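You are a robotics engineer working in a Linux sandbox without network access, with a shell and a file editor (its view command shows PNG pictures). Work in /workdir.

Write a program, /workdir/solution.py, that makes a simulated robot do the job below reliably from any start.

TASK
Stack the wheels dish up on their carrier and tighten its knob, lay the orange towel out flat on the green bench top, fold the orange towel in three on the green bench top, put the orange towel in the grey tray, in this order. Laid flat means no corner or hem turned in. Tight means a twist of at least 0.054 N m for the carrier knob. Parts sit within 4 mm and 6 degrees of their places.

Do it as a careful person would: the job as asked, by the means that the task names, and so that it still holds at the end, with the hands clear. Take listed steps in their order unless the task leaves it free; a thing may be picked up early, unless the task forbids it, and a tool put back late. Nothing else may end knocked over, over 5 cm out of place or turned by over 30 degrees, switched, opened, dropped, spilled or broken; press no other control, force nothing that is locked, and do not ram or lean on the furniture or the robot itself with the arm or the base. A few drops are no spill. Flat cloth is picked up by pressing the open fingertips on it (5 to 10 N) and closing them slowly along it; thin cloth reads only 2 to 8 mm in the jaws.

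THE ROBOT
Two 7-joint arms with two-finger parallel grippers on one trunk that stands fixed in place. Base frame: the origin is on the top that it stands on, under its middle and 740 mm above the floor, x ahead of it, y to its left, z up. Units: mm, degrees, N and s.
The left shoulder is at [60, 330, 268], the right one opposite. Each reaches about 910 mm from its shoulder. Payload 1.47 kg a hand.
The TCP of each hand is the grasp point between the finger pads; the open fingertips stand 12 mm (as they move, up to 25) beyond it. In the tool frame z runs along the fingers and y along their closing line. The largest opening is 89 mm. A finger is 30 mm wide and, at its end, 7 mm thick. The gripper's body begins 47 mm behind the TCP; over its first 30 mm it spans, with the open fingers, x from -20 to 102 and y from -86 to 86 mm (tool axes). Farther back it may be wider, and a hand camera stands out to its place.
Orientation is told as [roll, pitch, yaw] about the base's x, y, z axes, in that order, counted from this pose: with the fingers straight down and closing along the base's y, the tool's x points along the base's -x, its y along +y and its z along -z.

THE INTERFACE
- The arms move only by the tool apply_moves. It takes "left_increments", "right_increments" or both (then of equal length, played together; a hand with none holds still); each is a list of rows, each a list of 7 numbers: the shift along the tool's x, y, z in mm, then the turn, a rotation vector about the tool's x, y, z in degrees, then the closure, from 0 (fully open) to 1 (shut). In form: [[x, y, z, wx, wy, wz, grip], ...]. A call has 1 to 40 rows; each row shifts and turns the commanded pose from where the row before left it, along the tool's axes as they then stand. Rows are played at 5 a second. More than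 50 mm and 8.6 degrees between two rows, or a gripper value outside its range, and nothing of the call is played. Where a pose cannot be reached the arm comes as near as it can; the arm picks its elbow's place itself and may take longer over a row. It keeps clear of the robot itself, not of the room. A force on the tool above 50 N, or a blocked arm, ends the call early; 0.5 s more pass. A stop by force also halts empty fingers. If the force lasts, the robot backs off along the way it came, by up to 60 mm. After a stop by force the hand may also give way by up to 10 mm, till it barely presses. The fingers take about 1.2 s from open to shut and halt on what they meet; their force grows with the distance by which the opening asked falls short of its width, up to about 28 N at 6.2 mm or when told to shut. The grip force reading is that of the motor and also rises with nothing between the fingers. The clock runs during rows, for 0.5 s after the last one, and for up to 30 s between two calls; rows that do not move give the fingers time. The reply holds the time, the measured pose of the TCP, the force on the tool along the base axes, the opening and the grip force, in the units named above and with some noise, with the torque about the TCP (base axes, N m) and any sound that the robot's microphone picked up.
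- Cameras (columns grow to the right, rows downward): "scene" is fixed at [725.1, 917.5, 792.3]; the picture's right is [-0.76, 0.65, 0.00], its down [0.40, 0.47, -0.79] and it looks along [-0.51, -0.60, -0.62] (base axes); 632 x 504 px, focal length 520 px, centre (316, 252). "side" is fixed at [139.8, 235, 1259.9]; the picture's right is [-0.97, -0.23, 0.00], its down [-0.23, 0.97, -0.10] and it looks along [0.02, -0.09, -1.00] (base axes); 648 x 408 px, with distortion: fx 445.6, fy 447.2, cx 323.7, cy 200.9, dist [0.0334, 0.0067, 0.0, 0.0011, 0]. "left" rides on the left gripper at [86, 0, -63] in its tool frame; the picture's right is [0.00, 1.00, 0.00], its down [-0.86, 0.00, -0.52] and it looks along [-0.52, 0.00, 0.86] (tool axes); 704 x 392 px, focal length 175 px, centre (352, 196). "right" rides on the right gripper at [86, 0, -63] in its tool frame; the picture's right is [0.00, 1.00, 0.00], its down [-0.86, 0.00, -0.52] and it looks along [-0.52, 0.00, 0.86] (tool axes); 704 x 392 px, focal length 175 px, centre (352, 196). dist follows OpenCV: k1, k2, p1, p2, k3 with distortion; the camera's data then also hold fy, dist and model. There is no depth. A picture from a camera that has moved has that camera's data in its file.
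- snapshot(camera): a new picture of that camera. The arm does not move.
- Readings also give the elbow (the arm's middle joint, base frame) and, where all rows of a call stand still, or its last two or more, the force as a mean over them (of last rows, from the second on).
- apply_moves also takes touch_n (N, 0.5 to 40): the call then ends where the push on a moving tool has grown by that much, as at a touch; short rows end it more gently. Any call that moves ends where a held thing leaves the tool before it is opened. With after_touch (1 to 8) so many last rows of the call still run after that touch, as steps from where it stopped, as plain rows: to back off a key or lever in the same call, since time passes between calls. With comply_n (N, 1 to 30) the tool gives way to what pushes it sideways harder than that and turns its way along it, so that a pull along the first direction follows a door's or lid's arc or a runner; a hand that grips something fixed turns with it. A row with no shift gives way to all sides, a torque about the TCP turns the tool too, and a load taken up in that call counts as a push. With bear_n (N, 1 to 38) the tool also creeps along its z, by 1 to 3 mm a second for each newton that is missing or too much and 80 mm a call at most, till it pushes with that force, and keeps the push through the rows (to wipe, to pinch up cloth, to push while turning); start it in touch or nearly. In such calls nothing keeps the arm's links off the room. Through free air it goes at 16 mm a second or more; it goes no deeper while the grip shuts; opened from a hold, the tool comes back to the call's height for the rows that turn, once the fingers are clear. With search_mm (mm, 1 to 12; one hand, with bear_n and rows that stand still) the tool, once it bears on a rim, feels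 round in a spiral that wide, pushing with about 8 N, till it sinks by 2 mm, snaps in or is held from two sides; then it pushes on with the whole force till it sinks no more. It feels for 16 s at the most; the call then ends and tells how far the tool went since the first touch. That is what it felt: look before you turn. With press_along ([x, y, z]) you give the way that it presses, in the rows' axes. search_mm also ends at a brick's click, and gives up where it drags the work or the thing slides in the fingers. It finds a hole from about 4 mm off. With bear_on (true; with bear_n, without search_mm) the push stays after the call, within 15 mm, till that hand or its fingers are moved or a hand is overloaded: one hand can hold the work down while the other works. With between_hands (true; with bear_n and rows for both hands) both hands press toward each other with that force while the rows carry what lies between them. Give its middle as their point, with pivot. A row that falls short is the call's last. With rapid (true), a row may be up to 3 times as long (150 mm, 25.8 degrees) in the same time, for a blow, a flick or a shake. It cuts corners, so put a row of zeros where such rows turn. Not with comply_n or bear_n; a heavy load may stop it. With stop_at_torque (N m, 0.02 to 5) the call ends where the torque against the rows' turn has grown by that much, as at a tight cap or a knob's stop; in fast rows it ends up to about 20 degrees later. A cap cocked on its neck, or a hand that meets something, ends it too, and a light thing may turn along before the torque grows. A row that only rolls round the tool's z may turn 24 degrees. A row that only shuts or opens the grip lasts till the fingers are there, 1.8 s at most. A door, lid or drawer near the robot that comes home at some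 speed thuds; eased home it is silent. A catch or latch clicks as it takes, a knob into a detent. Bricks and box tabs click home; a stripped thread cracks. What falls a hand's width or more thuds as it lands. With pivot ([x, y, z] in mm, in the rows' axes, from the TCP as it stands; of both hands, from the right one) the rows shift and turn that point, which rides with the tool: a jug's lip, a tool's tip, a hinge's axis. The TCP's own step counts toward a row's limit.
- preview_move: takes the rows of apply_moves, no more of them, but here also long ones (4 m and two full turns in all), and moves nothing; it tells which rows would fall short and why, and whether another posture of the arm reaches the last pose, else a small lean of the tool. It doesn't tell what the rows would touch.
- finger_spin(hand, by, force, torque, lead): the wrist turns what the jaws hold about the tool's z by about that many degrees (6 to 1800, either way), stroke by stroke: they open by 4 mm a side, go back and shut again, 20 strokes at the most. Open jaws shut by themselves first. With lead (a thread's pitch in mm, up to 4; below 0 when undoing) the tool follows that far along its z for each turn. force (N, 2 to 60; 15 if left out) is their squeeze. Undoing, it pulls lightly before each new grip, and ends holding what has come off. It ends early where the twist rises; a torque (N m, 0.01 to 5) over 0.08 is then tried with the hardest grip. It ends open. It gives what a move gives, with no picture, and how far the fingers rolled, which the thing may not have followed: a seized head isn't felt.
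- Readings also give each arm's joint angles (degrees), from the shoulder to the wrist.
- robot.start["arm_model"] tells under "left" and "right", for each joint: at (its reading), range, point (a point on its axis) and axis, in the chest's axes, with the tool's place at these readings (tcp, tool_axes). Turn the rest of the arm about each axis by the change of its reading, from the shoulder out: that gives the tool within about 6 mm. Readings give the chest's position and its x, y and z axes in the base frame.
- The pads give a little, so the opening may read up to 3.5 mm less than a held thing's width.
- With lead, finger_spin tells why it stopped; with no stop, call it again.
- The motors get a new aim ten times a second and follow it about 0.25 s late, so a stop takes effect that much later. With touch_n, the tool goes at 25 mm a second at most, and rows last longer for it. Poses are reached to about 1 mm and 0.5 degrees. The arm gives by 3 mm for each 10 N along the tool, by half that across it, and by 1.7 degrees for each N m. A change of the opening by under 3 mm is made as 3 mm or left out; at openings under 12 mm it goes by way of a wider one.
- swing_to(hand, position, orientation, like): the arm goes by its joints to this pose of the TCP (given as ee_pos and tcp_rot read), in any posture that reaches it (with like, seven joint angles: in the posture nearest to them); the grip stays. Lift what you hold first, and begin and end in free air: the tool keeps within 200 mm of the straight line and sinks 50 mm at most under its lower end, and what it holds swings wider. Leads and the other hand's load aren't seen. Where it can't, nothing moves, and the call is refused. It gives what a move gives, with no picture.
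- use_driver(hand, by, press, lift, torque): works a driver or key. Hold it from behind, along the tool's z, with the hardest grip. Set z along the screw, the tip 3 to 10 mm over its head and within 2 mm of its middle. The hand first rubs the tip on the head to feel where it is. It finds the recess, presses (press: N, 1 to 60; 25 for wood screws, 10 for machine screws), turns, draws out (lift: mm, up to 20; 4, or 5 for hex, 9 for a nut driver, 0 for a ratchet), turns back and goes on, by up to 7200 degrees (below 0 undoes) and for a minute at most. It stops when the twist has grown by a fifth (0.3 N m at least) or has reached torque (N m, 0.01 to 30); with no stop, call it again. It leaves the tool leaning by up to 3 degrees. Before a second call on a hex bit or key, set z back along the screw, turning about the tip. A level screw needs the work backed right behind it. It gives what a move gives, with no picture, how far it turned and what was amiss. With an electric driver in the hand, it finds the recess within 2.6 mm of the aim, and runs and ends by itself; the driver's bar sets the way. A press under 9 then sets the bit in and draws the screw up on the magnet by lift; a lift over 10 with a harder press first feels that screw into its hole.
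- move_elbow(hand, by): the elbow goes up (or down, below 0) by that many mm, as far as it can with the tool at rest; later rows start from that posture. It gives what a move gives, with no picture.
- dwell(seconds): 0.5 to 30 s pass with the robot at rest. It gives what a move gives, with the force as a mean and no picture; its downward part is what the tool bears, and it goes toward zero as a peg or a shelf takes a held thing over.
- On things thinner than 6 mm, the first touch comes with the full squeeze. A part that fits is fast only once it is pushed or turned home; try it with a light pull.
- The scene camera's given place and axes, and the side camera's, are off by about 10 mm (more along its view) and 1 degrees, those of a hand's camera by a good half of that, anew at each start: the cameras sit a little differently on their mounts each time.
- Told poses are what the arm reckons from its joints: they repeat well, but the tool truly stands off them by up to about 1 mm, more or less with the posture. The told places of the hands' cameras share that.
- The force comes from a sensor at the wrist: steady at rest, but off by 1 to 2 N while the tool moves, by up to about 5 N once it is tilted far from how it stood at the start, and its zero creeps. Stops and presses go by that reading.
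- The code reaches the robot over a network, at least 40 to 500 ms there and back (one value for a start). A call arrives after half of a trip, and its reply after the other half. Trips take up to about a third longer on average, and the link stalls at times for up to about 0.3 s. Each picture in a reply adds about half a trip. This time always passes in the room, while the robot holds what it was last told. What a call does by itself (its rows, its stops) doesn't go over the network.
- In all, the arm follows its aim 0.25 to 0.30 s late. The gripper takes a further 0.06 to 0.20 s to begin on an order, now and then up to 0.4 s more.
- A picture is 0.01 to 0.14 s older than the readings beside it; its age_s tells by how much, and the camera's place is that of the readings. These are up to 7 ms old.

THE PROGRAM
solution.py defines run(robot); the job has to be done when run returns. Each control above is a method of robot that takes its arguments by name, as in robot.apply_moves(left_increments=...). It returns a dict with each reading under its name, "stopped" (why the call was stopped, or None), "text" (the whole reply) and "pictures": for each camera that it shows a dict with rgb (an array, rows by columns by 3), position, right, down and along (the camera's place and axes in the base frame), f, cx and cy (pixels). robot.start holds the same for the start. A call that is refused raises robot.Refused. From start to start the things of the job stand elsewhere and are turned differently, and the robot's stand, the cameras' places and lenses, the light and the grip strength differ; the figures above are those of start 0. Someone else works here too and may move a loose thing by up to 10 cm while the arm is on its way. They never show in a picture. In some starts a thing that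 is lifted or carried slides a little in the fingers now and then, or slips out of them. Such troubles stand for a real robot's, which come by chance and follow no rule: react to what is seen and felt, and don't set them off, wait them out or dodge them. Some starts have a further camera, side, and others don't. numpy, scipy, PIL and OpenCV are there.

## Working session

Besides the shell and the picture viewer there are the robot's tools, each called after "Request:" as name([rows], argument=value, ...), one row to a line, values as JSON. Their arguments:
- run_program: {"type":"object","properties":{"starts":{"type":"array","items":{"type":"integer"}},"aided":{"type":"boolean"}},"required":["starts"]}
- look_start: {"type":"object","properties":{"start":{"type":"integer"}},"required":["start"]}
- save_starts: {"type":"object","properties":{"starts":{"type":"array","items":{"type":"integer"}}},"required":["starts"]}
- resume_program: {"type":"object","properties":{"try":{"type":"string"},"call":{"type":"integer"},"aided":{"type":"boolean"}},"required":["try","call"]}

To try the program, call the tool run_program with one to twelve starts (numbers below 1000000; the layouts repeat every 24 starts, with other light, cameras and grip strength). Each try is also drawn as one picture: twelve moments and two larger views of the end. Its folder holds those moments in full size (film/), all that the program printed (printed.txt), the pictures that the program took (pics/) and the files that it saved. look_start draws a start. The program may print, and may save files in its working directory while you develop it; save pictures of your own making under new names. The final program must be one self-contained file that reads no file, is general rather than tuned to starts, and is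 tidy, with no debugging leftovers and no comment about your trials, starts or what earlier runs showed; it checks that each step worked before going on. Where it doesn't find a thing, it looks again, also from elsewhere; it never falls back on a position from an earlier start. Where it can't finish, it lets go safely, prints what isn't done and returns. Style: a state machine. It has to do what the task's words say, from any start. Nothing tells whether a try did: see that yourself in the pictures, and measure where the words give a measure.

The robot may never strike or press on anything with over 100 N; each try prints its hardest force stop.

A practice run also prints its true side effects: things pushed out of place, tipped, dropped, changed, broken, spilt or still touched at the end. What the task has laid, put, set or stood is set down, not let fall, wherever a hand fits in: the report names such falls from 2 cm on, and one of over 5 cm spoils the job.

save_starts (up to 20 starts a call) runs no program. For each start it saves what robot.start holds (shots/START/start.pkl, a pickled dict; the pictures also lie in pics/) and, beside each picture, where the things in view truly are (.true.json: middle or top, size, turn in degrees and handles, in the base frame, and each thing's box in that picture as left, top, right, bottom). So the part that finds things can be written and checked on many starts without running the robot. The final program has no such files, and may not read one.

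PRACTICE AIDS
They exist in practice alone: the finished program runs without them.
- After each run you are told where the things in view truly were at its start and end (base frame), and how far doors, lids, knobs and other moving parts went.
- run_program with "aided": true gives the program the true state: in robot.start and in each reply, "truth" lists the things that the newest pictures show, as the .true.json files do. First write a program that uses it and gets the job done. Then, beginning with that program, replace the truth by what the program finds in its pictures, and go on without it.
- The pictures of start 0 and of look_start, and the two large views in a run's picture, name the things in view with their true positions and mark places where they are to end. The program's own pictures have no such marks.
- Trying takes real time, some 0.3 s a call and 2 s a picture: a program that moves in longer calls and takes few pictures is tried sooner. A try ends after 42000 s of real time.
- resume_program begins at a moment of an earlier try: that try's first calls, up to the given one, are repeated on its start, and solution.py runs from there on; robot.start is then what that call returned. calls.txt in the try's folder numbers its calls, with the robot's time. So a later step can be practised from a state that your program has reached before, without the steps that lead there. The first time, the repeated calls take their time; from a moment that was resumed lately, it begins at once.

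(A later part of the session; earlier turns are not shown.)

```bash
cd /workdir; cat src/d_wheels.py
```

```text
# ------------------------------------------------------------------------- the wheels and knob

class State(Enum):
    SURVEY = auto()
    CHECK_CARRIER = auto()
    PICK_PART = auto()
    SET_ASIDE = auto()
    BRING_OVER_ROD = auto()
    THREAD_WHEEL = auto()
    START_KNOB = auto()
    TIGHTEN_KNOB = auto()
    CHECK_TOWEL = auto()
    LIFT_TOWEL = auto()
    LAY_TOWEL = auto()
    SMOOTH_TOWEL = auto()
    FOLD_TOWEL = auto()
    STOW_TOWEL = auto()
    CHECK_TRAY = auto()
    FREE_HANDS = auto()
    DONE = auto()


# A kind of part: its size, where its middle lies in the jaws, and how wide they open round it.
Part = namedtuple("Part", "name radius height offset opening mask")
WHEEL = Part("wheel", WHEEL_RADIUS, WHEEL_HEIGHT, (-1.0, 0.0, 18.5), OPEN, View.hub_mask)
KNOB = Part("knob", KNOB_RADIUS, KNOB_HEIGHT, (0.0, 0.0, 20.0), 62.0, View.knob_mask)
Grasp = namedtuple("Grasp", "part hand tilt")

ROD_CLEARING_TILT = 22.0  # lets the rod pass the palm while the lower two wheels go down
ANY_TILT = (0.0, 11.0, -12.0, ROD_CLEARING_TILT, -25.0, 32.0)
KNOB_TORQUE = 0.08
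KNOB_GRIP_LEVEL = STACK_TOP + 32.0  # keeps the fingertips off the top wheel
THREAD_TURNS = 6.3


def grasp_offset(grasp):
    """Where the part's middle lies in the tool frame; a steep grasp keeps the fingertips off the bench."""
    part, slant = grasp.part, math.radians(abs(grasp.tilt))
    deepest = (part.height / 2 - 2.5 - 15.0 * math.sin(slant)) / math.cos(slant)
    return part.offset[:2] + (max(part.offset[2], tip_length(2 * part.radius) - deepest),)


def grasp_pose(grasp, place, bottom, heading):
    """The pose(s) that hold the part level over the place, with its underside at the given height."""
    middle = at_height(place, bottom + grasp.part.height / 2)
    return pose_holding(middle, grasp_offset(grasp), heading, compass(heading) * grasp.tilt)


def attempt_key(grasp, place):
    return (grasp, *np.round(place / 40.0))


class CarrierWork:
    """The states that stack the wheels and screw the knob down."""

    def __init__(self, cell):
        self.cell, self.arms = cell, cell.arms
        self.grasp = self.picked_at = None
        self.attempts = Counter()  # of each grasp at each place, since the last part went on
        self.knob_is_on = self.knob_is_tight = False

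    # Planning.

    def best_heading(self, grasp, place, bottoms):
        """(room, heading) for holding the part over the place at each of the heights."""
        headings = azimuth(grasp.hand, place) + HEADINGS
        present = self.arms.aim[grasp.hand][3]
        headings[np.abs(headings - present).argmin()] = np.clip(present, headings[0], headings[-1])
        poses = np.stack([grasp_pose(grasp, place, bottom, headings) for bottom in bottoms])
        blocks = self.cell.blocks(but=place)
        room = Body(grasp.hand, poses, grasp.part.opening).room(blocks).min(0)
        score = np.minimum(room, 24.0) - 0.02 * np.abs(headings - present)
        if self.cell.towel is not None:
            heap = Block(self.cell.towel, 140.0, 60.0)
            score += 0.1 * np.minimum(heap.distance(point_on(poses[0], CAMERA)) - 30.0, 0.0)
        return room[score.argmax()], headings[score.argmax()]

    def pick_heading(self, grasp, place):
        return self.best_heading(grasp, place, (0.0, 50.0))

    def rod_heading(self, grasp):
        seat = FOOT_HEIGHT + self.cell.stacked * WHEEL_HEIGHT
        return self.best_heading(grasp, self.cell.carrier, (seat, ROD_TOP + 20.0))

    def tilts_for_rod(self):
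        if self.cell.stacked == WHEEL_COUNT:
            return (0.0,)
        return (ROD_CLEARING_TILT,) if self.cell.stacked < 2 else ANY_TILT[:-1]

    def choose_spot(self):
        """A free spot where the held part can be set down, and taken up again for the rod."""
        cell, part = self.cell, self.grasp.part
        onward = max((Grasp(part, hand, tilt) for hand in HANDS for tilt in self.tilts_for_rod()),
                     key=lambda grasp: self.rod_heading(grasp)[0])
        spots = level_grid((130.0, -260.0), (471.0, 521.0), 20.0, 0.0).reshape(-1, 3)[:, :2]
        free = cell.clearance(spots)
        if cell.towel is not None:
            free = np.minimum(free, length(spots - cell.towel) - 140.0)
        reach = np.maximum(*[np.abs(length(spots - SHOULDER[grasp.hand][:2]) - 450.0) for grasp in (self.grasp, onward)])
        merit = np.minimum(free, 85.0) - 0.03 * length(spots - MID_BENCH) - 0.5 * np.maximum(reach - 190.0, 0.0)
        return max(spots[np.argsort(-merit)[:15]],
                   key=lambda spot: min(self.pick_heading(self.grasp, spot)[0], self.pick_heading(onward, spot)[0], 10.0))

    def choose_grasp(self):
        """(grasp, place, whether the part can go to the rod in that grasp)."""
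        part, places = (KNOB, [self.cell.knob]) if self.cell.stacked == WHEEL_COUNT else (WHEEL, self.cell.wheels)
        grasps = [Grasp(part, hand, tilt) for hand in HANDS for tilt in ANY_TILT]
        at_rod = {grasp: self.rod_heading(grasp)[0] for grasp in grasps if grasp.tilt in self.tilts_for_rod()}
        enough = min(max(at_rod.values()) - 1.0, 6.0)
        options = []
        for grasp in grasps:
            for place in places:
                room = self.pick_heading(grasp, place)[0]
                direct = at_rod.get(grasp, -math.inf) >= enough and room >= 4.0
                score = (100.0 * direct + min(room, at_rod[grasp] if direct else room, 20.0) - 0.1 * abs(grasp.tilt)
                         - 0.01 * length(place - self.cell.carrier) - 0.005 * length(place - self.arms.aim[grasp.hand][:2])
                         - 60.0 * max(self.attempts[attempt_key(grasp, place)] - 1, 0))
                options.append((score, grasp, place, direct))
        return max(options, key=lambda option: option[0])[1:]

    # Sensing.

    def holds_part(self):
        grasp = self.grasp
        return bool(grasp) and self.arms.holds(grasp.hand) and abs(self.arms.width(grasp.hand) - 2 * grasp.part.radius) < 5.0

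    def place_in_jaws(self, view):
        """The pixel in the middle of the held part's coloured face."""
        face = point_on(self.arms.pose(self.grasp.hand), np.add(grasp_offset(self.grasp), (0, 0, -10)))
        return patch_middle(self.grasp.part.mask(view), view.project(face))

    def underside(self):
        return point_on(self.arms.pose(self.grasp.hand), grasp_offset(self.grasp))[2] - self.grasp.part.height / 2

    def lower_to(self, bottom, step, force):
        hand = self.grasp.hand
        drop = self.underside() - bottom + self.arms.aim[hand][2] - self.arms.pose(hand)[2]
        return self.arms.move(hand, raised(self.arms.aim[hand], -drop), step=step, touch_n=force)

    def let_go(self, rise):
        hand, opening = self.grasp.hand, min(2 * self.grasp.part.radius + 22.0, OPEN)
        self.arms.move(hand, self.arms.aim[hand], raised(self.arms.aim[hand], rise), opening=opening, step=25.0)

    # States.

    def check_carrier(self):
        cell = self.cell
        view = cell.look_down_on([cell.carrier], 205.0, hands=[self.grasp.hand] if self.grasp else HANDS)
        if not cell.see_carrier(view):
            raise Setback("the carrier is not where it was")
        self.knob_is_on = any(ring_share(view, view.knob_mask(), cell.carrier, 10.0, STACK_TOP + KNOB_HEIGHT + rise) > 0.7
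                              for rise in (0.0, 8.0)) and cell.stacked == WHEEL_COUNT
        if self.knob_is_on:
            return State.CHECK_TOWEL if self.knob_is_tight else State.TIGHTEN_KNOB
        cell.stacked, self.knob_is_tight = count_stack(view, cell.carrier), False
        if cell.stacked < WHEEL_COUNT and not cell.wheels:
            raise Setback("no loose wheel is in view")
        if cell.stacked == WHEEL_COUNT and cell.knob is None:
            raise Setback("the knob is not in view")
        return State.PICK_PART

    def pick_part(self):
        cell, arms = self.cell, self.arms
        grasp, place, direct = self.choose_grasp()
        part, hand = grasp.part, grasp.hand
        heading = self.pick_heading(grasp, place)[1]
        self.attempts[attempt_key(grasp, place)] += 1
        cell.go({hand: grasp_pose(grasp, place, 42.0, heading)}, opening=part.opening)
        seen = (cell.see_wheel if part is WHEEL else cell.see_knob)(hand, place)
        if seen is None:
            raise Setback(f"the {part.name} is not where it was")
        if length(seen - place) > 9.0:
            return State.PICK_PART
        self.grasp, pose = grasp, grasp_pose(grasp, seen, 0.0, heading)
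        arms.settle(hand, raised(pose, 24.0))
        if arms.move(hand, raised(arms.aim[hand], -24.0), step=5.0, touch_n=4.0):
            arms.move(hand, raised(pose, 42.0))
            return State.PICK_PART
        arms.grip(hand, 0.0)
        if not self.holds_part():
            self.let_go(42.0)
            return State.PICK_PART
        self.picked_at = self.place_in_jaws(cell.look(hand))
        cell.wheels = [wheel for wheel in cell.wheels if length(wheel - seen) > 1.0]
        cell.knob = None if part is KNOB else cell.knob
        arms.move(hand, raised(pose, 50.0), step=20.0)
        return State.BRING_OVER_ROD if direct else State.SET_ASIDE

    def set_aside(self):
        """Set the part down, to take it up anew."""
        if not self.holds_part():
            raise Setback(f"the {self.grasp.part.name} slipped out")
        cell, grasp, spot = self.cell, self.grasp, self.choose_spot()
        cell.go({grasp.hand: grasp_pose(grasp, spot, 45.0, self.pick_heading(grasp, spot)[1])}, load=grasp.part.radius)
        self.lower_to(12.0, 5.0, 6.0)
        self.lower_to(-8.0, 2.0, 3.0)
        self.let_go(60.0)
        if grasp.part is WHEEL:
            cell.wheels.append(spot)
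        else:
            cell.knob = spot
        return State.CHECK_CARRIER

    def bring_over_rod(self):
        if not self.holds_part():
            raise Setback(f"the {self.grasp.part.name} slipped out")
        cell, grasp = self.cell, self.grasp
        expected, heading = cell.carrier, self.rod_heading(grasp)[1]
        cell.go({grasp.hand: grasp_pose(grasp, expected, ROD_TOP + 24.0, heading)}, load=grasp.part.radius)
        view = cell.look(grasp.hand)
        slid = length(self.place_in_jaws(view) - self.picked_at)
        print("DEV slid", slid, self.picked_at)
        if slid > 3.0 + 0.5 * len(self.attempts) ** 1.5 or not cell.see_carrier(view):
            return State.SET_ASIDE
        if length(cell.carrier - expected) > 9.0:
            return State.BRING_OVER_ROD
        self.arms.settle(grasp.hand, grasp_pose(grasp, cell.carrier, ROD_TOP + 5.0, heading))
        return State.THREAD_WHEEL if grasp.part is WHEEL else State.START_KNOB

    def thread_wheel(self):
        arms, hand = self.arms, self.grasp.hand
        seat = FOOT_HEIGHT + self.cell.stacked * WHEEL_HEIGHT
        over_rod = arms.aim[hand][2] + 19.0
        if self.lower_to(max(ROD_TOP - 24.0, seat + 6.0), 3.0, 4.0) and self.holds_part():
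            arms.move(hand, *[arms.aim[hand]] * 5, bear_n=8.0, search_mm=5.0)
        for force in (10.0, 14.0, 18.0, 22.0):
            if self.holds_part() and self.underside() > seat + 7.0:
                self.lower_to(seat + 4.0, 5.0, force)
        if self.holds_part() and self.underside() > seat + 1.0:
            self.lower_to(seat - 2.0, 1.5, 4.0)
        if not self.holds_part():
            self.let_go(over_rod - arms.aim[hand][2])
            raise Setback("the wheel slipped out")
        if self.underside() > seat + 12.0:
            arms.move(hand, raised(arms.aim[hand], over_rod - arms.aim[hand][2]), step=10.0)
            return State.SET_ASIDE
        self.let_go(over_rod - arms.aim[hand][2])
        self.attempts.clear()
        return State.CHECK_CARRIER

    def start_knob(self):
        """Set the knob on the rod and run it most of the way down, in long strokes of the wrist."""
        arms, hand = self.arms, self.grasp.hand
        last, first = self.stroke_range(hand, arms.aim[hand])
        self.roll_to(first, arms.aim[hand][2])
        touched = self.lower_to(ROD_TOP - 8.0, 1.5, 3.0)
        if not self.holds_part():
            raise Setback("the knob slipped out")
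        if not touched:
            arms.move(hand, raised(arms.aim[hand], 32.0))
            return State.SET_ASIDE
        to_turn = 360.0 * (THREAD_TURNS - 0.5)
        while True:
            stroke = min(first - last, to_turn)
            to_turn -= stroke
            stopped = self.roll_to(first - stroke, arms.aim[hand][2] - THREAD_PITCH * stroke / 360.0,
                                   stop_at_torque=2.0 * KNOB_TORQUE)
            arms.grip(hand, 2 * KNOB_RADIUS + 15.0)
            if stopped or min(stroke, to_turn) < 45.0:
                return State.TIGHTEN_KNOB
            self.roll_to(first, max(arms.aim[hand][2], KNOB_GRIP_LEVEL))
            arms.grip(hand, 0.0)
            if not self.holds_part():
                self.let_go(40.0)
                raise Setback("the knob came off the rod")

    def tighten_knob(self):
        cell, arms = self.cell, self.arms
        self.grasp = self.grasp if self.grasp and self.grasp.part is KNOB else max(
            (Grasp(KNOB, hand, 0.0) for hand in HANDS), key=lambda grasp: self.rod_heading(grasp)[0])
        hand = self.grasp.hand
        if length(arms.aim[hand][:2] - cell.carrier) > 4.0 or self.underside() > ROD_TOP + 10.0:
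            over = grasp_pose(self.grasp, cell.carrier, ROD_TOP + 30.0, self.rod_heading(self.grasp)[1])
            cell.go({hand: over}, opening=KNOB.opening)
            arms.settle(hand, over)
            self.lower_to(STACK_TOP + 3.0, 5.0, 4.0)
        self.roll_to(np.mean(self.stroke_range(hand, arms.aim[hand])), KNOB_GRIP_LEVEL)
        reply = cell.robot.finger_spin(hand=hand, by=900, force=15, torque=KNOB_TORQUE, lead=THREAD_PITCH)
        arms.take_over(reply, hand)
        self.knob_is_tight = "twist" in (reply["stopped"] or "")
        self.let_go(40.0)
        return State.CHECK_CARRIER

    def stroke_range(self, hand, pose):
        """The least and greatest heading to which the upright hand can roll freely at this pose."""
        turns = np.arange(-360.0, 361.0, 6.0)
        poses = np.tile(pose, (len(turns), 1))
        poses[:, 3] += turns
        room = Body(hand, poses, 2 * KNOB_RADIUS + 15.0).room(self.cell.blocks(but=self.cell.carrier))
        barred = turns[room < min(room[len(turns) // 2] - 10.0, 8.0)]
        return pose[3] + barred[barred < 0].max() + 6.0, pose[3] + barred[barred > 0].min() - 6.0

    def roll_to(self, heading, z, **options):
        pose = self.arms.aim[self.grasp.hand].copy()
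        pose[2:4] = z, heading
        return self.arms.move(self.grasp.hand, pose, turn=23.0, rapid=True, **options)
```

```bash
cd /workdir; cat src/e_cloth.py
```

```text
# ---------------------------------------------------------------------------- handling cloth

TIP = (0.0, 0.0, tip_length(0.0))
PINCH_OPENING, PINCH_FORCE = 34.0, 6.5

# Where a hand pinches the cloth, and the bearing of the hem there, from the right hand to the left.
Hold = namedtuple("Hold", "point hem")

# A station is [x, y, z, bearing, span]: the middle between the fingertips that hold a hem, the
# bearing from the right hand to the left, and their distance, which is 0 for a single hand.


def pinch_options(hand, hold, floor, blocks, opening):
    """The best poses, with their scores, in which the fingers stand on the cloth and close across its hem."""
    side, twist, tilt = (grid.ravel() for grid in np.meshgrid(
        (0.0, 180.0), np.arange(-60.0, 61.0, 15.0), np.arange(-30.0, 31.0, 7.5)))
    ahead = azimuth(hand, hold.point)
    heading = ahead + wrap(hold.hem + 90.0 - 90.0 * SIDE[hand] + side + twist - ahead)
    edge = TIP + np.outer(np.sign(tilt), (9.0, 0.0, 0.0))
    poses = pose_holding(at_height(hold.point, floor), edge, heading, compass(heading) * tilt[:, None])
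    room = Body(hand, np.stack([poses, raised(poses, 60.0)]), opening).room(blocks).min(0)
    scores = (np.minimum(room - 15.0, 0.0) + 10.0 * np.minimum(room - 3.0, 0.0)
              - 0.2 * np.abs(twist) - 0.4 * np.abs(tilt) - side / 45.0)
    best = np.argsort(-scores)[:30]
    return poses[best], scores[best]


def plan_clasp(cell, holds, opening=PINCH_OPENING):
    """The best clasp for these holds. Its score is 0 at best, and less at the bench's edge or after a miss there."""
    options = {hand: pinch_options(hand, hold, cell.floor(hold.point), cell.blocks(), opening) for hand, hold in holds.items()}
    doubt = sum(2.0 * max(18.0 - cell.bench.margin(hold.point), 0.0)
                + 15.0 * sum(length(hold.point - miss) < 12.0 for miss in cell.missed_pinches) ** 2 for hold in holds.values())
    if len(holds) == 1:
        (hand, (poses, scores)), = options.items()
        return Clasp(cell, holds, {hand: poses[0]}, scores[0] - doubt)
    (left, left_scores), (right, right_scores) = options["left"], options["right"]
    gaps = Body("left", left[:, None], opening).gap_to(Body("right", right[None], opening))
    scores = left_scores[:, None] + right_scores + 2.0 * np.minimum(gaps + 8.0, 0.0)
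    row, column = np.unravel_index(scores.argmax(), scores.shape)
    return Clasp(cell, holds, {"left": left[row], "right": right[column]}, scores.max() - doubt)


def cheapest_chain(costs, options, start):
    """The index of one option for each step, so that their costs and the changes between them are least."""
    changes = 0.004 * length(options[:, None] - options) ** 2
    total, came_from = costs[0] + 0.004 * length(options - start) ** 2, []
    for cost in costs[1:]:
        sums = total[:, None] + changes
        came_from.append(sums.argmin(0))
        total = sums.min(0) + cost
    chain = [total.argmin()]
    for links in reversed(came_from):
        chain.append(links[chain[-1]])
    return chain[::-1]


def closely_spaced(stations, step=45.0):
    """The stations after the first, with more between those that lie far apart."""
    stations = np.asarray(stations, float)
    counts = np.ceil(np.abs(np.diff(stations, axis=0) * [1, 1, 1, 3, 0.5]).max(1) / step + 1e-6).astype(int)
    return np.concatenate([resampled(stations[index:index + 2], count + 1)[1:] for index, count in enumerate(counts)])


class Clasp:
    """One hand or both holding a hem."""

    WRISTS = np.array([(twist, x, y) for twist in range(-75, 76, 25) for x in range(-48, 49, 12)
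                       for y in range(-48, 49, 12) if math.hypot(x, y) < 55], float)

    def __init__(self, cell, holds, poses, score=0.0):
        self.cell, self.arms, self.holds, self.poses, self.score = cell, cell.arms, holds, dict(poses), score
        tips = np.array([point_on(poses[hand], TIP) for hand in HANDS if hand in poses])
        line = tips[0, :2] - tips[-1, :2]
        hem = bearing(line) if len(holds) == 2 else next(iter(holds.values())).hem
        self.station = np.array([*tips.mean(0), hem, length(line)])
        self.to_hem = {hand: poses[hand][3] - hem - wrap(hold.hem - hem) for hand, hold in holds.items()}

    def plan(self, stations, lean=(0.0, 0.0)):
        """(score, path of each hand) through the stations, with the wrists turned aside no more than needed."""
        stations = closely_spaced([self.station, *stations])
        steps, twists, leans = np.arange(len(stations)), self.WRISTS[:, 0], self.WRISTS[:, 1:]
        wanted = np.linspace(0.0, 1.0, len(steps))[:, None, None] * lean
        unease = 0.05 * np.abs(twists) + (0.06 + 0.3 * (stations[:, 2:3] < 40.0)) * length(leans - wanted)
        poses, bodies, rooms, paths, scores = {}, {}, {}, {}, {}
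        for hand in self.holds:
            tips = stations[:, :3] + np.pad(SIDE[hand] * stations[:, 4:] / 2 * compass(stations[:, 3]), ((0, 0), (0, 1)))
            poses[hand] = pose_holding(tips[:, None], TIP, stations[:, 3:4] + self.to_hem[hand] + twists, leans)
            bodies[hand] = Body(hand, poses[hand], PINCH_OPENING)
            rooms[hand] = bodies[hand].room(self.cell.blocks())
        for hand in (2 * list(self.holds))[:2 * len(self.holds) - 1]:
            room, start = rooms[hand], self.poses[hand][3:] - (self.station[3] + self.to_hem[hand], 0.0, 0.0)
            if OTHER[hand] in paths:
                other = Body(OTHER[hand], paths[OTHER[hand]][:, None], PINCH_OPENING)
                room = np.minimum(room, bodies[hand].gap_to(other) + 10.0)
            chain = cheapest_chain(unease + np.maximum(12.0 - room, 0.0), self.WRISTS, start)
            paths[hand] = poses[hand][steps, chain]
            scores[hand] = min(room[steps, chain].min() - 8.0, 0.0) - unease[steps, chain].mean()
        return sum(scores.values()), paths

    def carry(self, stations, lean=(0.0, 0.0), step=28.0):
        score, paths = self.plan(stations, lean)
        print("DEV carry", round(score, 1), np.round(stations[-1]))
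        if score < -70.0:
            raise Setback("there is no clear way for the towel")
        stopped = self.arms.follow(paths, step=step)
        if stopped or any(length(self.arms.pose(hand) - path[-1]) > 12.0 for hand, path in paths.items()):
            raise Setback(stopped or "an arm fell short with the towel")
        self.station, self.poses = np.array(stations[-1], float), {hand: path[-1] for hand, path in paths.items()}

    def shift(self, *shifts, **how):
        """Move the hands alike, by each of the shifts from where they are."""
        return self.arms.follow({hand: [shifted(self.arms.aim[hand], by) for by in shifts] for hand in self.holds}, **how)

    def is_holding(self):
        return all(self.arms.holds(hand) for hand in self.holds)

    def press(self, outline, opening, force):
        """Set the fingertips on the cloth; tell whether it still lay there."""
        cell, arms = self.cell, self.arms
        cell.go({hand: raised(pose, 60.0) for hand, pose in self.poses.items()}, opening=opening)
        hand = next(iter(self.holds))
        if not outline.is_still_in(cell.look(hand), self.holds[hand].point):
            return False
        arms.aim.update({hand: arms.pose(hand) for hand in self.holds})
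        stopped = arms.follow({hand: [raised(pose, 24.0), pose] for hand, pose in self.poses.items()}, step=(18.0, 4.0))
        if stopped:
            raise Setback(stopped)
        self.bear_down(force)
        print("DEV pinch", [pose.round() for pose in self.poses.values()])
        return True

    def bear_down(self, force):
        arms = self.arms
        for _ in range(5):
            lack = {hand: force - arms.force(hand)[2] for hand in self.holds}
            if max(map(abs, lack.values())) < 2.0:
                break
            arms.follow({hand: [raised(arms.aim[hand], -0.3 * lack[hand])] for hand in self.holds})

    def take(self, outline, opening=PINCH_OPENING):
        """Press the open fingertips on the cloth and close them; tell whether every hand has it."""
        if not self.press(outline, opening, PINCH_FORCE):
            return False
        self.shift(*[(0.0, 0.0)] * 5, opening=[*np.linspace(opening, 14.0, 4)[1:], 0.0, 0.0])
        print("DEV widths", [self.arms.width(hand) for hand in self.holds])
        if not self.is_holding():
            self.cell.missed_pinches += [hold.point for hand, hold in self.holds.items() if not self.arms.holds(hand)]
            self.let_go()
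        return self.is_holding()

    def slide_range(self, way, most):
        """How far, up to `most`, the hands have room to slide this way."""
        runs = np.arange(0.0, most + 1.0, 5.0)
        shifts = np.pad(np.outer(runs, compass(way)), ((0, 0), (0, 4)))
        room = np.min([Body(hand, pose + shifts, 16.0).room(self.cell.blocks()) for hand, pose in self.poses.items()], axis=0)
        return runs[np.logical_and.accumulate(room >= min(room[0], 3.0))].max()

    def slide(self, by):
        """Slide the fingertips along the bench, parting a little, and lift them off."""
        apart = 4.0 * compass(self.station[3])
        self.arms.follow({hand: [shifted(self.arms.aim[hand], by + SIDE[hand] * apart)] for hand in self.holds}, step=6.0)
        self.shift((0.0, 0.0), (0.0, 0.0, 70.0), step=20.0)

    def stretch(self):
        """Part the hands until the hem between them is just taut."""
        arms, outward = self.arms, compass(self.station[3]) / 2
        arms.follow({hand: [shifted(arms.aim[hand], SIDE[hand] * outward * (TOWEL_LENGTH - self.station[4]))] for hand in HANDS},
                    step=3.0, touch_n=2.0)
        self.poses = dict(arms.aim)
        self.station[4] = length(point_on(self.poses["left"], TIP) - point_on(self.poses["right"], TIP)) - 4.0

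    def let_go(self):
        self.shift((0.0, 0.0), (0.0, 0.0), (0.0, 0.0, 70.0), opening=PINCH_OPENING, step=25.0)

    def slip_off(self, way):
        """Ease the jaws and draw them off the hem, which tips it forward."""
        self.shift((0.0, 0.0), (0.0, 0.0), 40.0 * compass(way), (*(45.0 * compass(way)), 70.0), opening=13.0, step=(9.0, 9.0, 9.0, 25.0))

    def spread_out(self, opening):
        """Undo a wide pinch: bear on the cloth and open the fingers slowly along it."""
        self.bear_down(4.5)
        self.shift(*[(0.0, 0.0)] * 8, (0.0, 0.0, 70.0), opening=[*np.linspace(14.0, opening + 8.0, 7), *[opening + 8.0] * 2], step=20.0)

    def remaining(self):
        """The clasp of those hands that still hold the cloth, as they stand now."""
        arms = self.arms
        poses = {hand: arms.aim[hand] for hand in self.holds if arms.holds(hand)}
        return Clasp(self.cell, {hand: Hold(pose[:2], pose[3] - self.to_hem[hand]) for hand, pose in poses.items()}, poses)


def lay_stations(centre, way, hem, span, hang):
    """Stations that lay a hanging cloth down round the centre, the hands going the given way."""
    profile = np.array([(0.0, 1.08, 60.0), (0.0, 1.01, 54.0), (0.21, 0.9, 24.0), (0.36, 0.8, 24.0), (0.6, 0.6, 24.0),
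                        (0.78, 0.42, 24.0), (0.93, 0.18, 24.0), (1.0, 0.06, 24.0), (1.0, 0.012, 0.0)])
    laid, hanging, still_to_drag = profile.T
    free = hang - 27.0  # the rest is gathered in the jaws
    places = centre + np.outer(laid * free - still_to_drag - hang / 2, compass(way))
    return np.column_stack([places, hanging * free, np.broadcast_to((hem, span), places.shape)])


def approach(cell, start, goal, hang):
    """Stations that bring a hanging cloth from one station to above another, clear of tray and carrier."""
    stations = resampled([start, goal], 9)
    near = min(Block(station[:2], 0.0, 0.0, (station[4] / 2 + 30.0, 30.0), station[3]).gap(cell.carrier) for station in stations)
    stations[1:-1, 2] = hang + (STACK_TOP if near < WHEEL_RADIUS else TRAY_HEIGHT)
    return [np.array([*start[:2], stations[1, 2] / 2 + start[2] / 2, *start[3:]]), stations[1], stations[-2]]


def choose_site(cell, hang, span):
    """The best free place to lay the towel: clear of things, and with its corners in easy reach."""
    pitch = 5.0
    grid = level_grid((-50.0, -560.0), (600.0, 620.0), pitch, 0.0)[..., :2]
    clearance, around = cell.clearance(grid).astype(np.float32), level_grid((-210, -210), (211, 211), pitch, 0.0)
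    best = (-math.inf, None)
    for angle in np.arange(-75.0, 76.0, 5.0):
        shape = Block((0.0, 0.0), 0.0, 0.0, (hang / 2, span / 2), angle).gap(around) < pitch / 2
        free = cv2.erode(clearance, shape.astype(np.uint8), borderValue=-100.0)
        score = 0.6 * np.minimum(free, 50.0) + 2.5 * np.minimum(free, 18.0) - 0.1 * abs(angle) - 0.01 * length(grid - cell.towel)
        for hand, corner in zip(2 * HANDS, oblong_corners(Oblong(0.0, angle, hang, span), 15.0)):
            own, other, trunk, carrier = (length(grid + corner - place[:2]) for place in (
                SHOULDER[hand], SHOULDER[OTHER[hand]], np.zeros(2), cell.carrier))
            strains = (260.0 - own, own - 620.0, 240.0 - other, 170.0 - trunk, 150.0 - carrier)
            score -= 0.003 * sum(np.maximum(strain, 0.0) ** 2 for strain in strains)
        if score.max() > best[0]:
            best = (score.max(), Oblong(grid.reshape(-1, 2)[score.argmax()], angle, hang, span))
    return best[1]
```

```bash
cd /workdir; cat src/f_towel.py dev/x8.py
```

```text
# --------------------------------------------------------------------------------- the towel

HEM_INSET = 12.0  # of a pinch, from the edge of the cloth
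FOLDED_LENGTHS = (TOWEL_LENGTH, TOWEL_LENGTH * 2 / 3, TOWEL_LENGTH / 3)
FOLD_LEAN, FOLD_HEIGHTS = 0.0, (10.0, 17.0)  # of the hands where they let each fold go
FOLD_GATHER = 60.0  # how much less far the hands travel than the hem, which is gathered in the jaws
BUNDLE_OPENING = 70.0
MOST_DRAGS = 3

# The two corners of a short hem, and how far the cloth falls short of the line between them.
Hem = namedtuple("Hem", "left right hollow")


def corner_hold(corner, line):
    """A hold just inside the corner, across whichever of its sides runs more nearly along the line."""
    turn = min((wrap(bearing(arm) - line, 180.0) for arm in corner.arms), key=abs)
    return Hold(corner.point + corner.inward * (17.0 if corner.merit > 0.6 else 23.0), line + turn)


def pair_merit(outline, one, two):
    """How much two corners look like the ends of one short hem."""
    line, apart = two.point - one.point, length(two.point - one.point)
    aimed = [max(arm @ unit(way * line) for arm in corner.arms) for corner, way in ((one, 1), (two, -1))]
    steps = (one.index - two.index) % len(outline.points)
    run = Outline.STEP * min(steps, len(outline.points) - steps)
    whole = math.exp(-((apart - TOWEL_WIDTH) / 14.0) ** 2 - ((run - apart) / 25.0) ** 2)
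    return (one.merit + two.merit + 0.4 * sum(aimed) + whole
            - max(run - 290.0, 0.0) / 70.0 - max(170.0 - run, 0.0) / 50.0 - max(apart - 275.0, 0.0) / 100.0)


def lift_stations(station, middle, hang):
    """Stations that draw a lying cloth up over its middle without dragging it."""
    return [np.array([*(station[:2] + part * (middle - station[:2])), z, station[3], 0.94 * station[4]])
            for part, z in ((0.0, station[2] + 35.0), (0.3, 0.55 * hang), (1.0, hang + 10.0))]


def fold_stations(station, way, travel, height):
    """Stations on an arch that take the hands `travel` along the way, to end at the given height."""
    return [np.array([*(station[:2] + compass(way) * travel * (1.0 - x) / 2), height + 0.34 * travel * z, *station[3:]])
            for x, z in compass(np.arange(22.5, 181.0, 22.5))]


class TowelWork:
    """The states that lay the towel out, fold it and put it in the tray."""

    def __init__(self, cell):
        self.cell, self.arms = cell, cell.arms
        self.outline = self.shape = self.clasp = None
        self.lay_side = self.drag_way = 0.0
        self.folds = self.lifts = self.drags = 0
        self.was_flat = self.is_stowed = False

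    # Sensing.

    def see_towel(self):
        cell = self.cell
        if cell.towel is None:
            raise Setback("the towel is not in view")
        long_way = self.shape.angle if self.shape else 0.0
        for z in (245.0, 300.0):
            view = cell.look_down_on(oblong_corners(Oblong(cell.towel, long_way, FOLDED_LENGTHS[self.folds], TOWEL_WIDTH), -30.0), z)
            self.outline = Outline(view, cell.towel, cell.floor(cell.towel) + 2.0 + 4.0 * self.folds)
            moved = length(self.outline.box.centre - cell.towel)
            cell.towel, long_way = self.outline.box[:2]
            if self.outline.is_whole and moved < 90.0:
                break
        cell.notice_moves(view)
        print("DEV outline", np.round([*cell.towel, *self.outline.box[1:], self.outline.area / 910.0]), self.outline.is_whole)

    def see_hem(self, way):
        """The short hem on that side, from right above it, where a raised edge does not look longer."""
        box = self.outline.box
        strip = Oblong(box.centre + compass(way) * box.length / 2, way, 0.0, box.width)
        outline = Outline(self.cell.look_down_on(oblong_corners(strip, -30.0), 170.0, ahead=75.0), box.centre)
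        left, right = outline.tip(way + 45.0), outline.tip(way - 45.0)
        return Hem(left, right, outline.hollow(left, right))

    def is_spread(self):
        """Whether the towel lies on the free bench and is nearly all open."""
        box = self.outline.box
        return (self.outline.area > 0.9 * TOWEL_LENGTH * TOWEL_WIDTH and abs(box.width - TOWEL_WIDTH) < 16.0
                and self.cell.clearance(self.outline.points).min() > 0.0)

    def is_flat(self):
        """Whether all four sides have their full length. If not, the better hem is the one to drag."""
        ahead, behind = self.see_hem(self.drag_way), self.see_hem(self.drag_way + 180.0)
        hem_lacks = [max(TOWEL_WIDTH - 3.0 - length(hem.left - hem.right), hem.hollow) for hem in (ahead, behind)]
        side_lack = TOWEL_LENGTH - min(length(ahead.left - behind.right), length(ahead.right - behind.left))
        print("DEV flat", np.round([length(h.left - h.right) for h in (ahead, behind)]), np.round([ahead.hollow, behind.hollow]), np.round([length(ahead.left - behind.right), length(ahead.right - behind.left)]), round(self.drag_way))
        if hem_lacks[0] > max(hem_lacks[1], 6.0):
            self.drag_way += 180.0
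        return max(*hem_lacks, side_lack) < 8.0 + max(self.lifts - 3, 0)

    def is_folded(self, folds):
        """Whether the outline is that of the towel after so many folds; notes it with its angle along the folding."""
        box = self.outline.box
        if abs(wrap(box.angle - self.shape.angle, 180.0)) > 45.0:
            box = Oblong(box.centre, box.angle + 90.0, box.width, box.length)
        self.shape = box._replace(angle=self.shape.angle + wrap(box.angle - self.shape.angle, 180.0))
        lack = max(-self.outline.depth(corner) for corner in oblong_corners(box))
        print("DEV shape", folds, round(lack), round(self.outline.area / (box.length * box.width), 3))
        return (max(abs(box.length - FOLDED_LENGTHS[folds]), abs(box.width - TOWEL_WIDTH), lack) < 24.0
                and self.outline.area > 0.8 * box.length * box.width)

    def hangs_by_one_hand(self):
        return bool(self.clasp) and len(self.clasp.holds) == 2 and sum(map(self.arms.holds, HANDS)) == 1

    # Planning.

    def choose_corners(self):
        """A clasp of two corners that share a hem, else of the best single corner."""
        cell, corners = self.cell, self.outline.corners()
        pairs = sorted(((pair_merit(self.outline, one, two), one, two) for one in corners for two in corners
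                        if length(one.point - two.point) > 140.0 and abs(bearing(one.point - two.point) - 90.0) < 89.0),
                       key=lambda pair: -pair[0])
        options = [(merit, {"left": corner_hold(one, bearing(one.point - two.point)),
                            "right": corner_hold(two, bearing(one.point - two.point))})
                   for merit, one, two in pairs[:5] if self.lifts % 5 != 4 or self.is_spread()]
        options += [(0.5 * corner.merit, {hand: corner_hold(corner, bearing(corner.inward) + 90.0)})
                    for corner in corners for hand in HANDS]
        options += [(-0.5, {hand: Hold(cell.towel, 90.0)}) for hand in HANDS]
        clasps = [(merit, plan_clasp(cell, holds)) for merit, holds in options]
        print("DEV corners", [(round(merit, 1), round(clasp.score)) for merit, clasp in clasps[:5]])
        return max(clasps, key=lambda pair: pair[0] + 0.012 * pair[1].score + 0.03 * min(pair[1].score + 35.0, 0.0))[1]

    def inside_hem(self, point, inward, inset):
        """The point on the line through the given one that lies `inset` inside the outline."""
        line = point + np.outer(np.arange(-20.0, 45.0), compass(inward))
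        return next((place for place in line if self.outline.depth(place) >= 0.0), point) + inset * compass(inward)

    def hem_clasps(self, box, inward, inset, margins):
        """Two-handed clasps of the hem from which `inward` leads over the cloth, each margin in from its ends."""
        middle = box.centre - compass(inward) * box.length / 2
        for hem in (hem for hem in (wrap(inward + 90.0), wrap(inward - 90.0)) if abs(wrap(hem - 90.0)) < 110.0):
            for margin in margins:
                ends = {hand: middle + SIDE[hand] * compass(hem) * (box.width / 2 - margin) for hand in HANDS}
                clasp = plan_clasp(self.cell, {hand: Hold(self.inside_hem(ends[hand], inward, inset), hem) for hand in HANDS})
                clasp.score -= 0.3 * (margin - margins[0])
                yield clasp

    def free_run(self, box, way, most):
        """How far, up to `most`, the towel can move this way and stay clear of things."""
        hem, runs = resampled(oblong_corners(box._replace(angle=way))[:2], 20), np.arange(5.0, most + 1.0, 5.0)
        clear = self.cell.clearance(hem + runs[:, None, None] * compass(way)).min(1) > 14.0
        return runs[np.logical_and.accumulate(clear)].max(initial=0.0)

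    def lay_options(self, site):
        """(merit, way, stations) for laying the hanging towel on the site, best with room to drag it back."""
        hem, span = self.clasp.station[3:]
        ends = [hem + wrap(site.angle + 90.0 - hem)] if span else [
            hem + wrap(site.angle + 90.0 - hem, 180.0) + turn for turn in (-180.0, 0.0, 180.0)]
        for end in ends:
            for merit, way in ((0.0, end + self.lay_side), (-40.0, end - self.lay_side)):
                for beyond in {0.0, self.free_run(site, way, 45.0 - self.free_run(site, way + 180.0, 25.0))}:
                    lay = lay_stations(site.centre + beyond * compass(way), way, end, span, site.length)
                    stations = [*approach(self.cell, self.clasp.station, lay[0], site.length), *lay]
                    yield merit + 0.2 * beyond + self.clasp.plan(stations)[0], way, stations

    def stow_stations(self, clasp):
        """(merit, stations) for the best way to carry the folded towel level over the middle of the tray."""
        tray, (x, y, z, hem, _) = self.cell.tray, clasp.station
        ends = [hem + wrap(tray.angle - hem, 180.0) + turn for turn in (-180.0, 0.0, 180.0)]
        passing = length(resampled([(x, y), tray.centre], 20) - self.cell.carrier).min() < TOWEL_WIDTH / 2 + 50.0
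        level = 95.0 + (STACK_TOP + KNOB_HEIGHT if passing else TRAY_HEIGHT)
        ways = [np.array([(x, y, max(z, 50.0), hem, 0.0), (x, y, level, hem, 0.0), (*tray.centre, level, end, 0.0),
                          (*tray.centre, TRAY_FLOOR + 8.0, end, 0.0)]) for end in ends]
        return max(((clasp.plan(way)[0] - 0.02 * abs(way[-1, 3] - hem), way) for way in ways), key=lambda pair: pair[0])

    # States.

    def check_towel(self):
        self.see_towel()
        self.folds = next((folds for folds in range(self.folds, 0, -1) if self.is_folded(folds)), 0)
        if self.folds:
            return State.STOW_TOWEL if self.folds == 2 else State.FOLD_TOWEL
        self.shape, self.was_flat = self.outline.box, False
        self.drag_way += wrap(self.shape.angle - self.drag_way, 180.0)
        if not self.is_spread():
            return State.LIFT_TOWEL
        self.was_flat = self.is_flat()
        if self.was_flat and self.drags:
            return State.FOLD_TOWEL
        return State.SMOOTH_TOWEL if self.drags < MOST_DRAGS else State.LIFT_TOWEL

    def lift_towel(self):
        """Lift the towel by its corners and let it hang out."""
        clasp = self.clasp = self.choose_corners()
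        self.lifts += 1
        self.lay_side = math.copysign(90.0, wrap(bearing(clasp.station[:2] - self.cell.towel) - clasp.station[3]))
        if not clasp.take(self.outline):
            return State.CHECK_TOWEL
        clasp.carry(lift_stations(clasp.station, self.cell.towel, TOWEL_LENGTH))
        if len(clasp.holds) == 2:
            clasp.stretch()
        if not clasp.is_holding():
            raise Setback("the towel slipped out")
        return State.LAY_TOWEL

    def lay_towel(self):
        """Lay the hanging towel down on a free place, with the same side up as it was taken."""
        if not self.clasp.is_holding():
            self.clasp = self.clasp.remaining()
            self.cell.go(self.clasp.poses)
        by_long_side = self.clasp.station[4] > TOWEL_WIDTH
        site = choose_site(self.cell, *((TOWEL_WIDTH, TOWEL_LENGTH) if by_long_side else (TOWEL_LENGTH, TOWEL_WIDTH)))
        _, way, stations = max(self.lay_options(site), key=lambda option: option[0])
        print("DEV site", np.round([*site.centre, site.angle, self.clasp.station[4]]))
        print("DEV side", "same" if abs(way - stations[-1][3] - self.lay_side) < 1 else "flip", round(way))
        self.clasp.carry(stations)
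        self.clasp.let_go()
        self.cell.towel, self.shape, self.drag_way, self.drags = site.centre, site, way + 180.0, 0
        return State.CHECK_TOWEL

    def smooth_towel(self):
        """Draw the towel along the bench by one hem, under the fingertips, so that the rest pulls straight."""
        way, run = self.drag_way, self.free_run(self.shape, self.drag_way, 45.0)
        clasp = max(self.hem_clasps(self.shape, way + 180.0, 30.0, (30.0, 50.0)), key=lambda clasp: clasp.score)
        run = clasp.slide_range(way, run)
        print("DEV drag", round(way), run, round(clasp.score))
        if run < 15.0 or clasp.score < -70.0:
            return State.FOLD_TOWEL if self.was_flat else State.LIFT_TOWEL
        if clasp.press(self.outline, 16.0, 4.5):
            clasp.slide(run * compass(way))
        self.drags += 1
        return State.CHECK_TOWEL

    def fold_towel(self):
        """Carry one short hem over by two thirds, then the other over to the first crease."""
        shape, options = self.shape, []
        travel = (shape.length - 4.0 if self.folds else TOWEL_LENGTH * 2 / 3 - 6.0) - FOLD_GATHER
        for way in (shape.angle, shape.angle + 180.0)[self.folds:]:
            for clasp in self.hem_clasps(shape, way, HEM_INSET, (15.0, 35.0, 55.0)):
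                stations = fold_stations(clasp.station, way, travel, FOLD_HEIGHTS[self.folds])
                options.append((clasp.score + clasp.plan(stations, FOLD_LEAN * compass(way))[0], clasp, stations, way))
        _, clasp, stations, way = max(options, key=lambda option: option[0])
        print("DEV fold", round(way), round(clasp.score), round(clasp.station[4]), round(travel))
        if clasp.take(self.outline):
            self.folds, self.shape = self.folds + 1, shape._replace(angle=way - 180.0 * self.folds)
            clasp.carry(stations, lean=FOLD_LEAN * compass(way), step=20.0)
            clasp.slip_off(way)
        return State.CHECK_TOWEL

    def stow_towel(self):
        """Pinch the folded towel across its middle, which stiffens it, and carry it level to the tray."""
        cell, hold = self.cell, Hold(self.shape.centre, self.shape.angle + 90.0)
        cell.look_at_tray()
        clasp = max((plan_clasp(cell, {hand: hold}, BUNDLE_OPENING) for hand in HANDS),
                    key=lambda clasp: clasp.score + self.stow_stations(clasp)[0])
        if not clasp.take(self.outline, BUNDLE_OPENING):
            return State.CHECK_TOWEL
        clasp.carry(self.stow_stations(clasp)[1][:-1], step=22.0)
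        cell.notice_moves(cell.look(*clasp.holds))
        clasp.carry(self.stow_stations(clasp)[1][-2:], step=14.0)
        clasp.spread_out(BUNDLE_OPENING)
        cell.towel = cell.tray.centre
        return State.CHECK_TRAY

    def check_tray(self):
        cell = self.cell
        self.outline = Outline(cell.look_at_tray(), cell.towel, TRAY_FLOOR + 10.0)
        self.shape = self.shape._replace(angle=cell.tray.angle + 90.0)
        self.is_stowed = self.is_folded(2) and tray_outline(cell.tray).gap(self.outline.points).max() < -4.0
        print("DEV outline", np.round([*self.outline.box.centre, *self.outline.box[1:], self.outline.area / 910.0]), self.is_stowed)
        return State.DONE if self.is_stowed else State.CHECK_TOWEL
import re as _re, time as _tm
_m=_re.search(r'start(\d+)',_os.getcwd()); _start=int(_m.group(1)) if _m else int(_os.environ['ST'])
_T0=_tm.time(); _min=lambda:(_tm.time()-_T0)/60
#   opening, inset, margin, alpha, g, lean, heights, ease
_V={'0':(34.,12.,15.,0.,29.,0.,(10.,17.),13.),'1':(28.,7.,15.,0.,21.,0.,(10.,17.),13.),'2':(34.,12.,15.,0.,29.,32.,(14.,20.),16.),
    '3':(34.,3.,12.,90.,15.,0.,(8.,15.),30.),'4':(34.,10.,10.,45.,22.,0.,(10.,17.),16.),'5':(24.,4.,15.,0.,16.,0.,(10.,17.),13.)}
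_PLAN={18:'134',17:'203',0:'315',3:'430',1:'541',2:'143',4:'354',6:'415',7:'231',9:'523',14:'013',15:'342'}.get(_start%24,'134')
BUNDLE_OPENING=(70.,50.,80.)[list((18,17,0,3,1,2,4,6,7,9,14,15,_start%24)).index(_start%24)%3]
_S=dict(cycle=0,miss=0,since=None)
def _pics(c):
    for h in c.holds: c.cell.robot.snapshot(camera=h)
def _fold(self):
    key=_PLAN[min(_S['cycle'],2)] if _S['miss']<2 else '0'
    opening,inset,margin,alpha,g,lean,heights,ease=_V[key]
    shape,options,arms=self.shape,[],self.arms
    travel=(shape.length-4.0 if self.folds else TOWEL_LENGTH*2/3-6.0)-2*g-4
    for way in (shape.angle,shape.angle+180.0)[self.folds:]:
        middle=shape.centre-compass(way)*shape.length/2
        for hem in (hem for hem in (wrap(way+90.0),wrap(way-90.0)) if abs(wrap(hem-90.0))<110.0):
          for extra in ((0.,20.,40.) if alpha==0 else (0.,)):
            holds,inw={},{}
            for h in HANDS:
                out=hem+90-90*SIDE[h]
                p=self.inside_hem(middle+compass(way)*18+compass(out)*shape.width/2,out+180,margin+extra)
                inw[h]=compass(way)*math.cos(math.radians(alpha))-compass(out)*math.sin(math.radians(alpha))
                holds[h]=Hold(self.inside_hem(p-compass(way)*18,way,inset),hem+wrap(bearing(inw[h])+90-hem,180.0))
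            c=plan_clasp(self.cell,holds,opening); c.to_hem={h:c.poses[h][3]-c.station[3] for h in HANDS}; c.inw=inw
            st=fold_stations(c.station,way,travel,heights[self.folds])
            options.append((c.score-0.3*extra+c.plan(st,lean*compass(way))[0],c,way))
    _,c,way=max(options,key=lambda o:o[0])
    print("DEV fold",round(way),round(c.score),round(c.station[4]),round(travel),'V'+key,self.folds,[round(wrap(c.poses[h][3]-c.holds[h].hem,180.)) for h in HANDS])
    if not c.press(self.outline,opening,PINCH_FORCE): return State.CHECK_TOWEL
    _pics(c)
    ops=[*np.linspace(opening,14.0,4)[1:],0.0,0.0]
    arms.follow({h:[shifted(arms.aim[h],c.inw[h]*(opening-max(o,2.))/2*(key!='0')) for o in ops] for h in HANDS},opening=ops)
    print("DEV widths",[arms.width(h) for h in HANDS])
    if not c.is_holding():
        _pics(c); _S['miss']+=1; c.let_go(); return State.CHECK_TOWEL
    _S['miss']=0
    c=Clasp(self.cell,c.holds,dict(arms.aim)); c.to_hem={h:c.poses[h][3]-c.station[3] for h in HANDS}
    self.folds,self.shape=self.folds+1,shape._replace(angle=way-180.0*self.folds); _S['folded']=True
    c.carry(fold_stations(c.station,way,travel,heights[self.folds-1]),lean=lean*compass(way),step=20.0)
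    print("DEV widths",[arms.width(h) for h in HANDS])
    _pics(c); self.cell.robot.snapshot(camera='scene')
    c.shift((0.0,0.0),(0.0,0.0),40.0*compass(way),(*(45.0*compass(way)),70.0),opening=ease,step=(9.0,9.0,9.0,25.0))
    return State.CHECK_TOWEL
TowelWork.fold_towel=_fold
_chk=TowelWork.check_towel
def _check(self):
    if _S['since'] is None: _S['since']=_min()
    s=_chk(self)
    if _min()>108: return State.DONE
    if s is State.STOW_TOWEL and _S['cycle']<2 and _min()<68: s=State.LIFT_TOWEL; self.folds=0
    if s is State.LIFT_TOWEL and _S.pop('folded',0): _S['cycle']+=1; _S['since']=_min(); self.lifts=0; self.cell.missed_pinches=[]
    elif s in (State.LIFT_TOWEL,State.SMOOTH_TOWEL) and self.is_spread() and self.drags and _min()-_S['since']>33: print('DEV forced'); s=State.FOLD_TOWEL
    return s
TowelWork.check_towel=_check
_ct=TowelWork.check_tray
def _tray(self):
    _ct(self); cell=self.cell; cell.robot.snapshot(camera='scene')
    print("DEV PAT_TOWEL",cell.robot.n,cell.arms.reading["clock"])
    c=max((plan_clasp(cell,{h:Hold(self.outline.box.centre,cell.tray.angle+90)},80.) for h in HANDS),key=lambda c:c.score)
    cell.go({h:raised(p,75.) for h,p in c.poses.items()},opening=80.); c.shift((0,0,-80.),step=5.,touch_n=4.); c.shift((0,0,70.),step=20.)
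    _ct(self); cell.robot.snapshot(camera='scene')
    return State.DONE
TowelWork.check_tray=_tray
```

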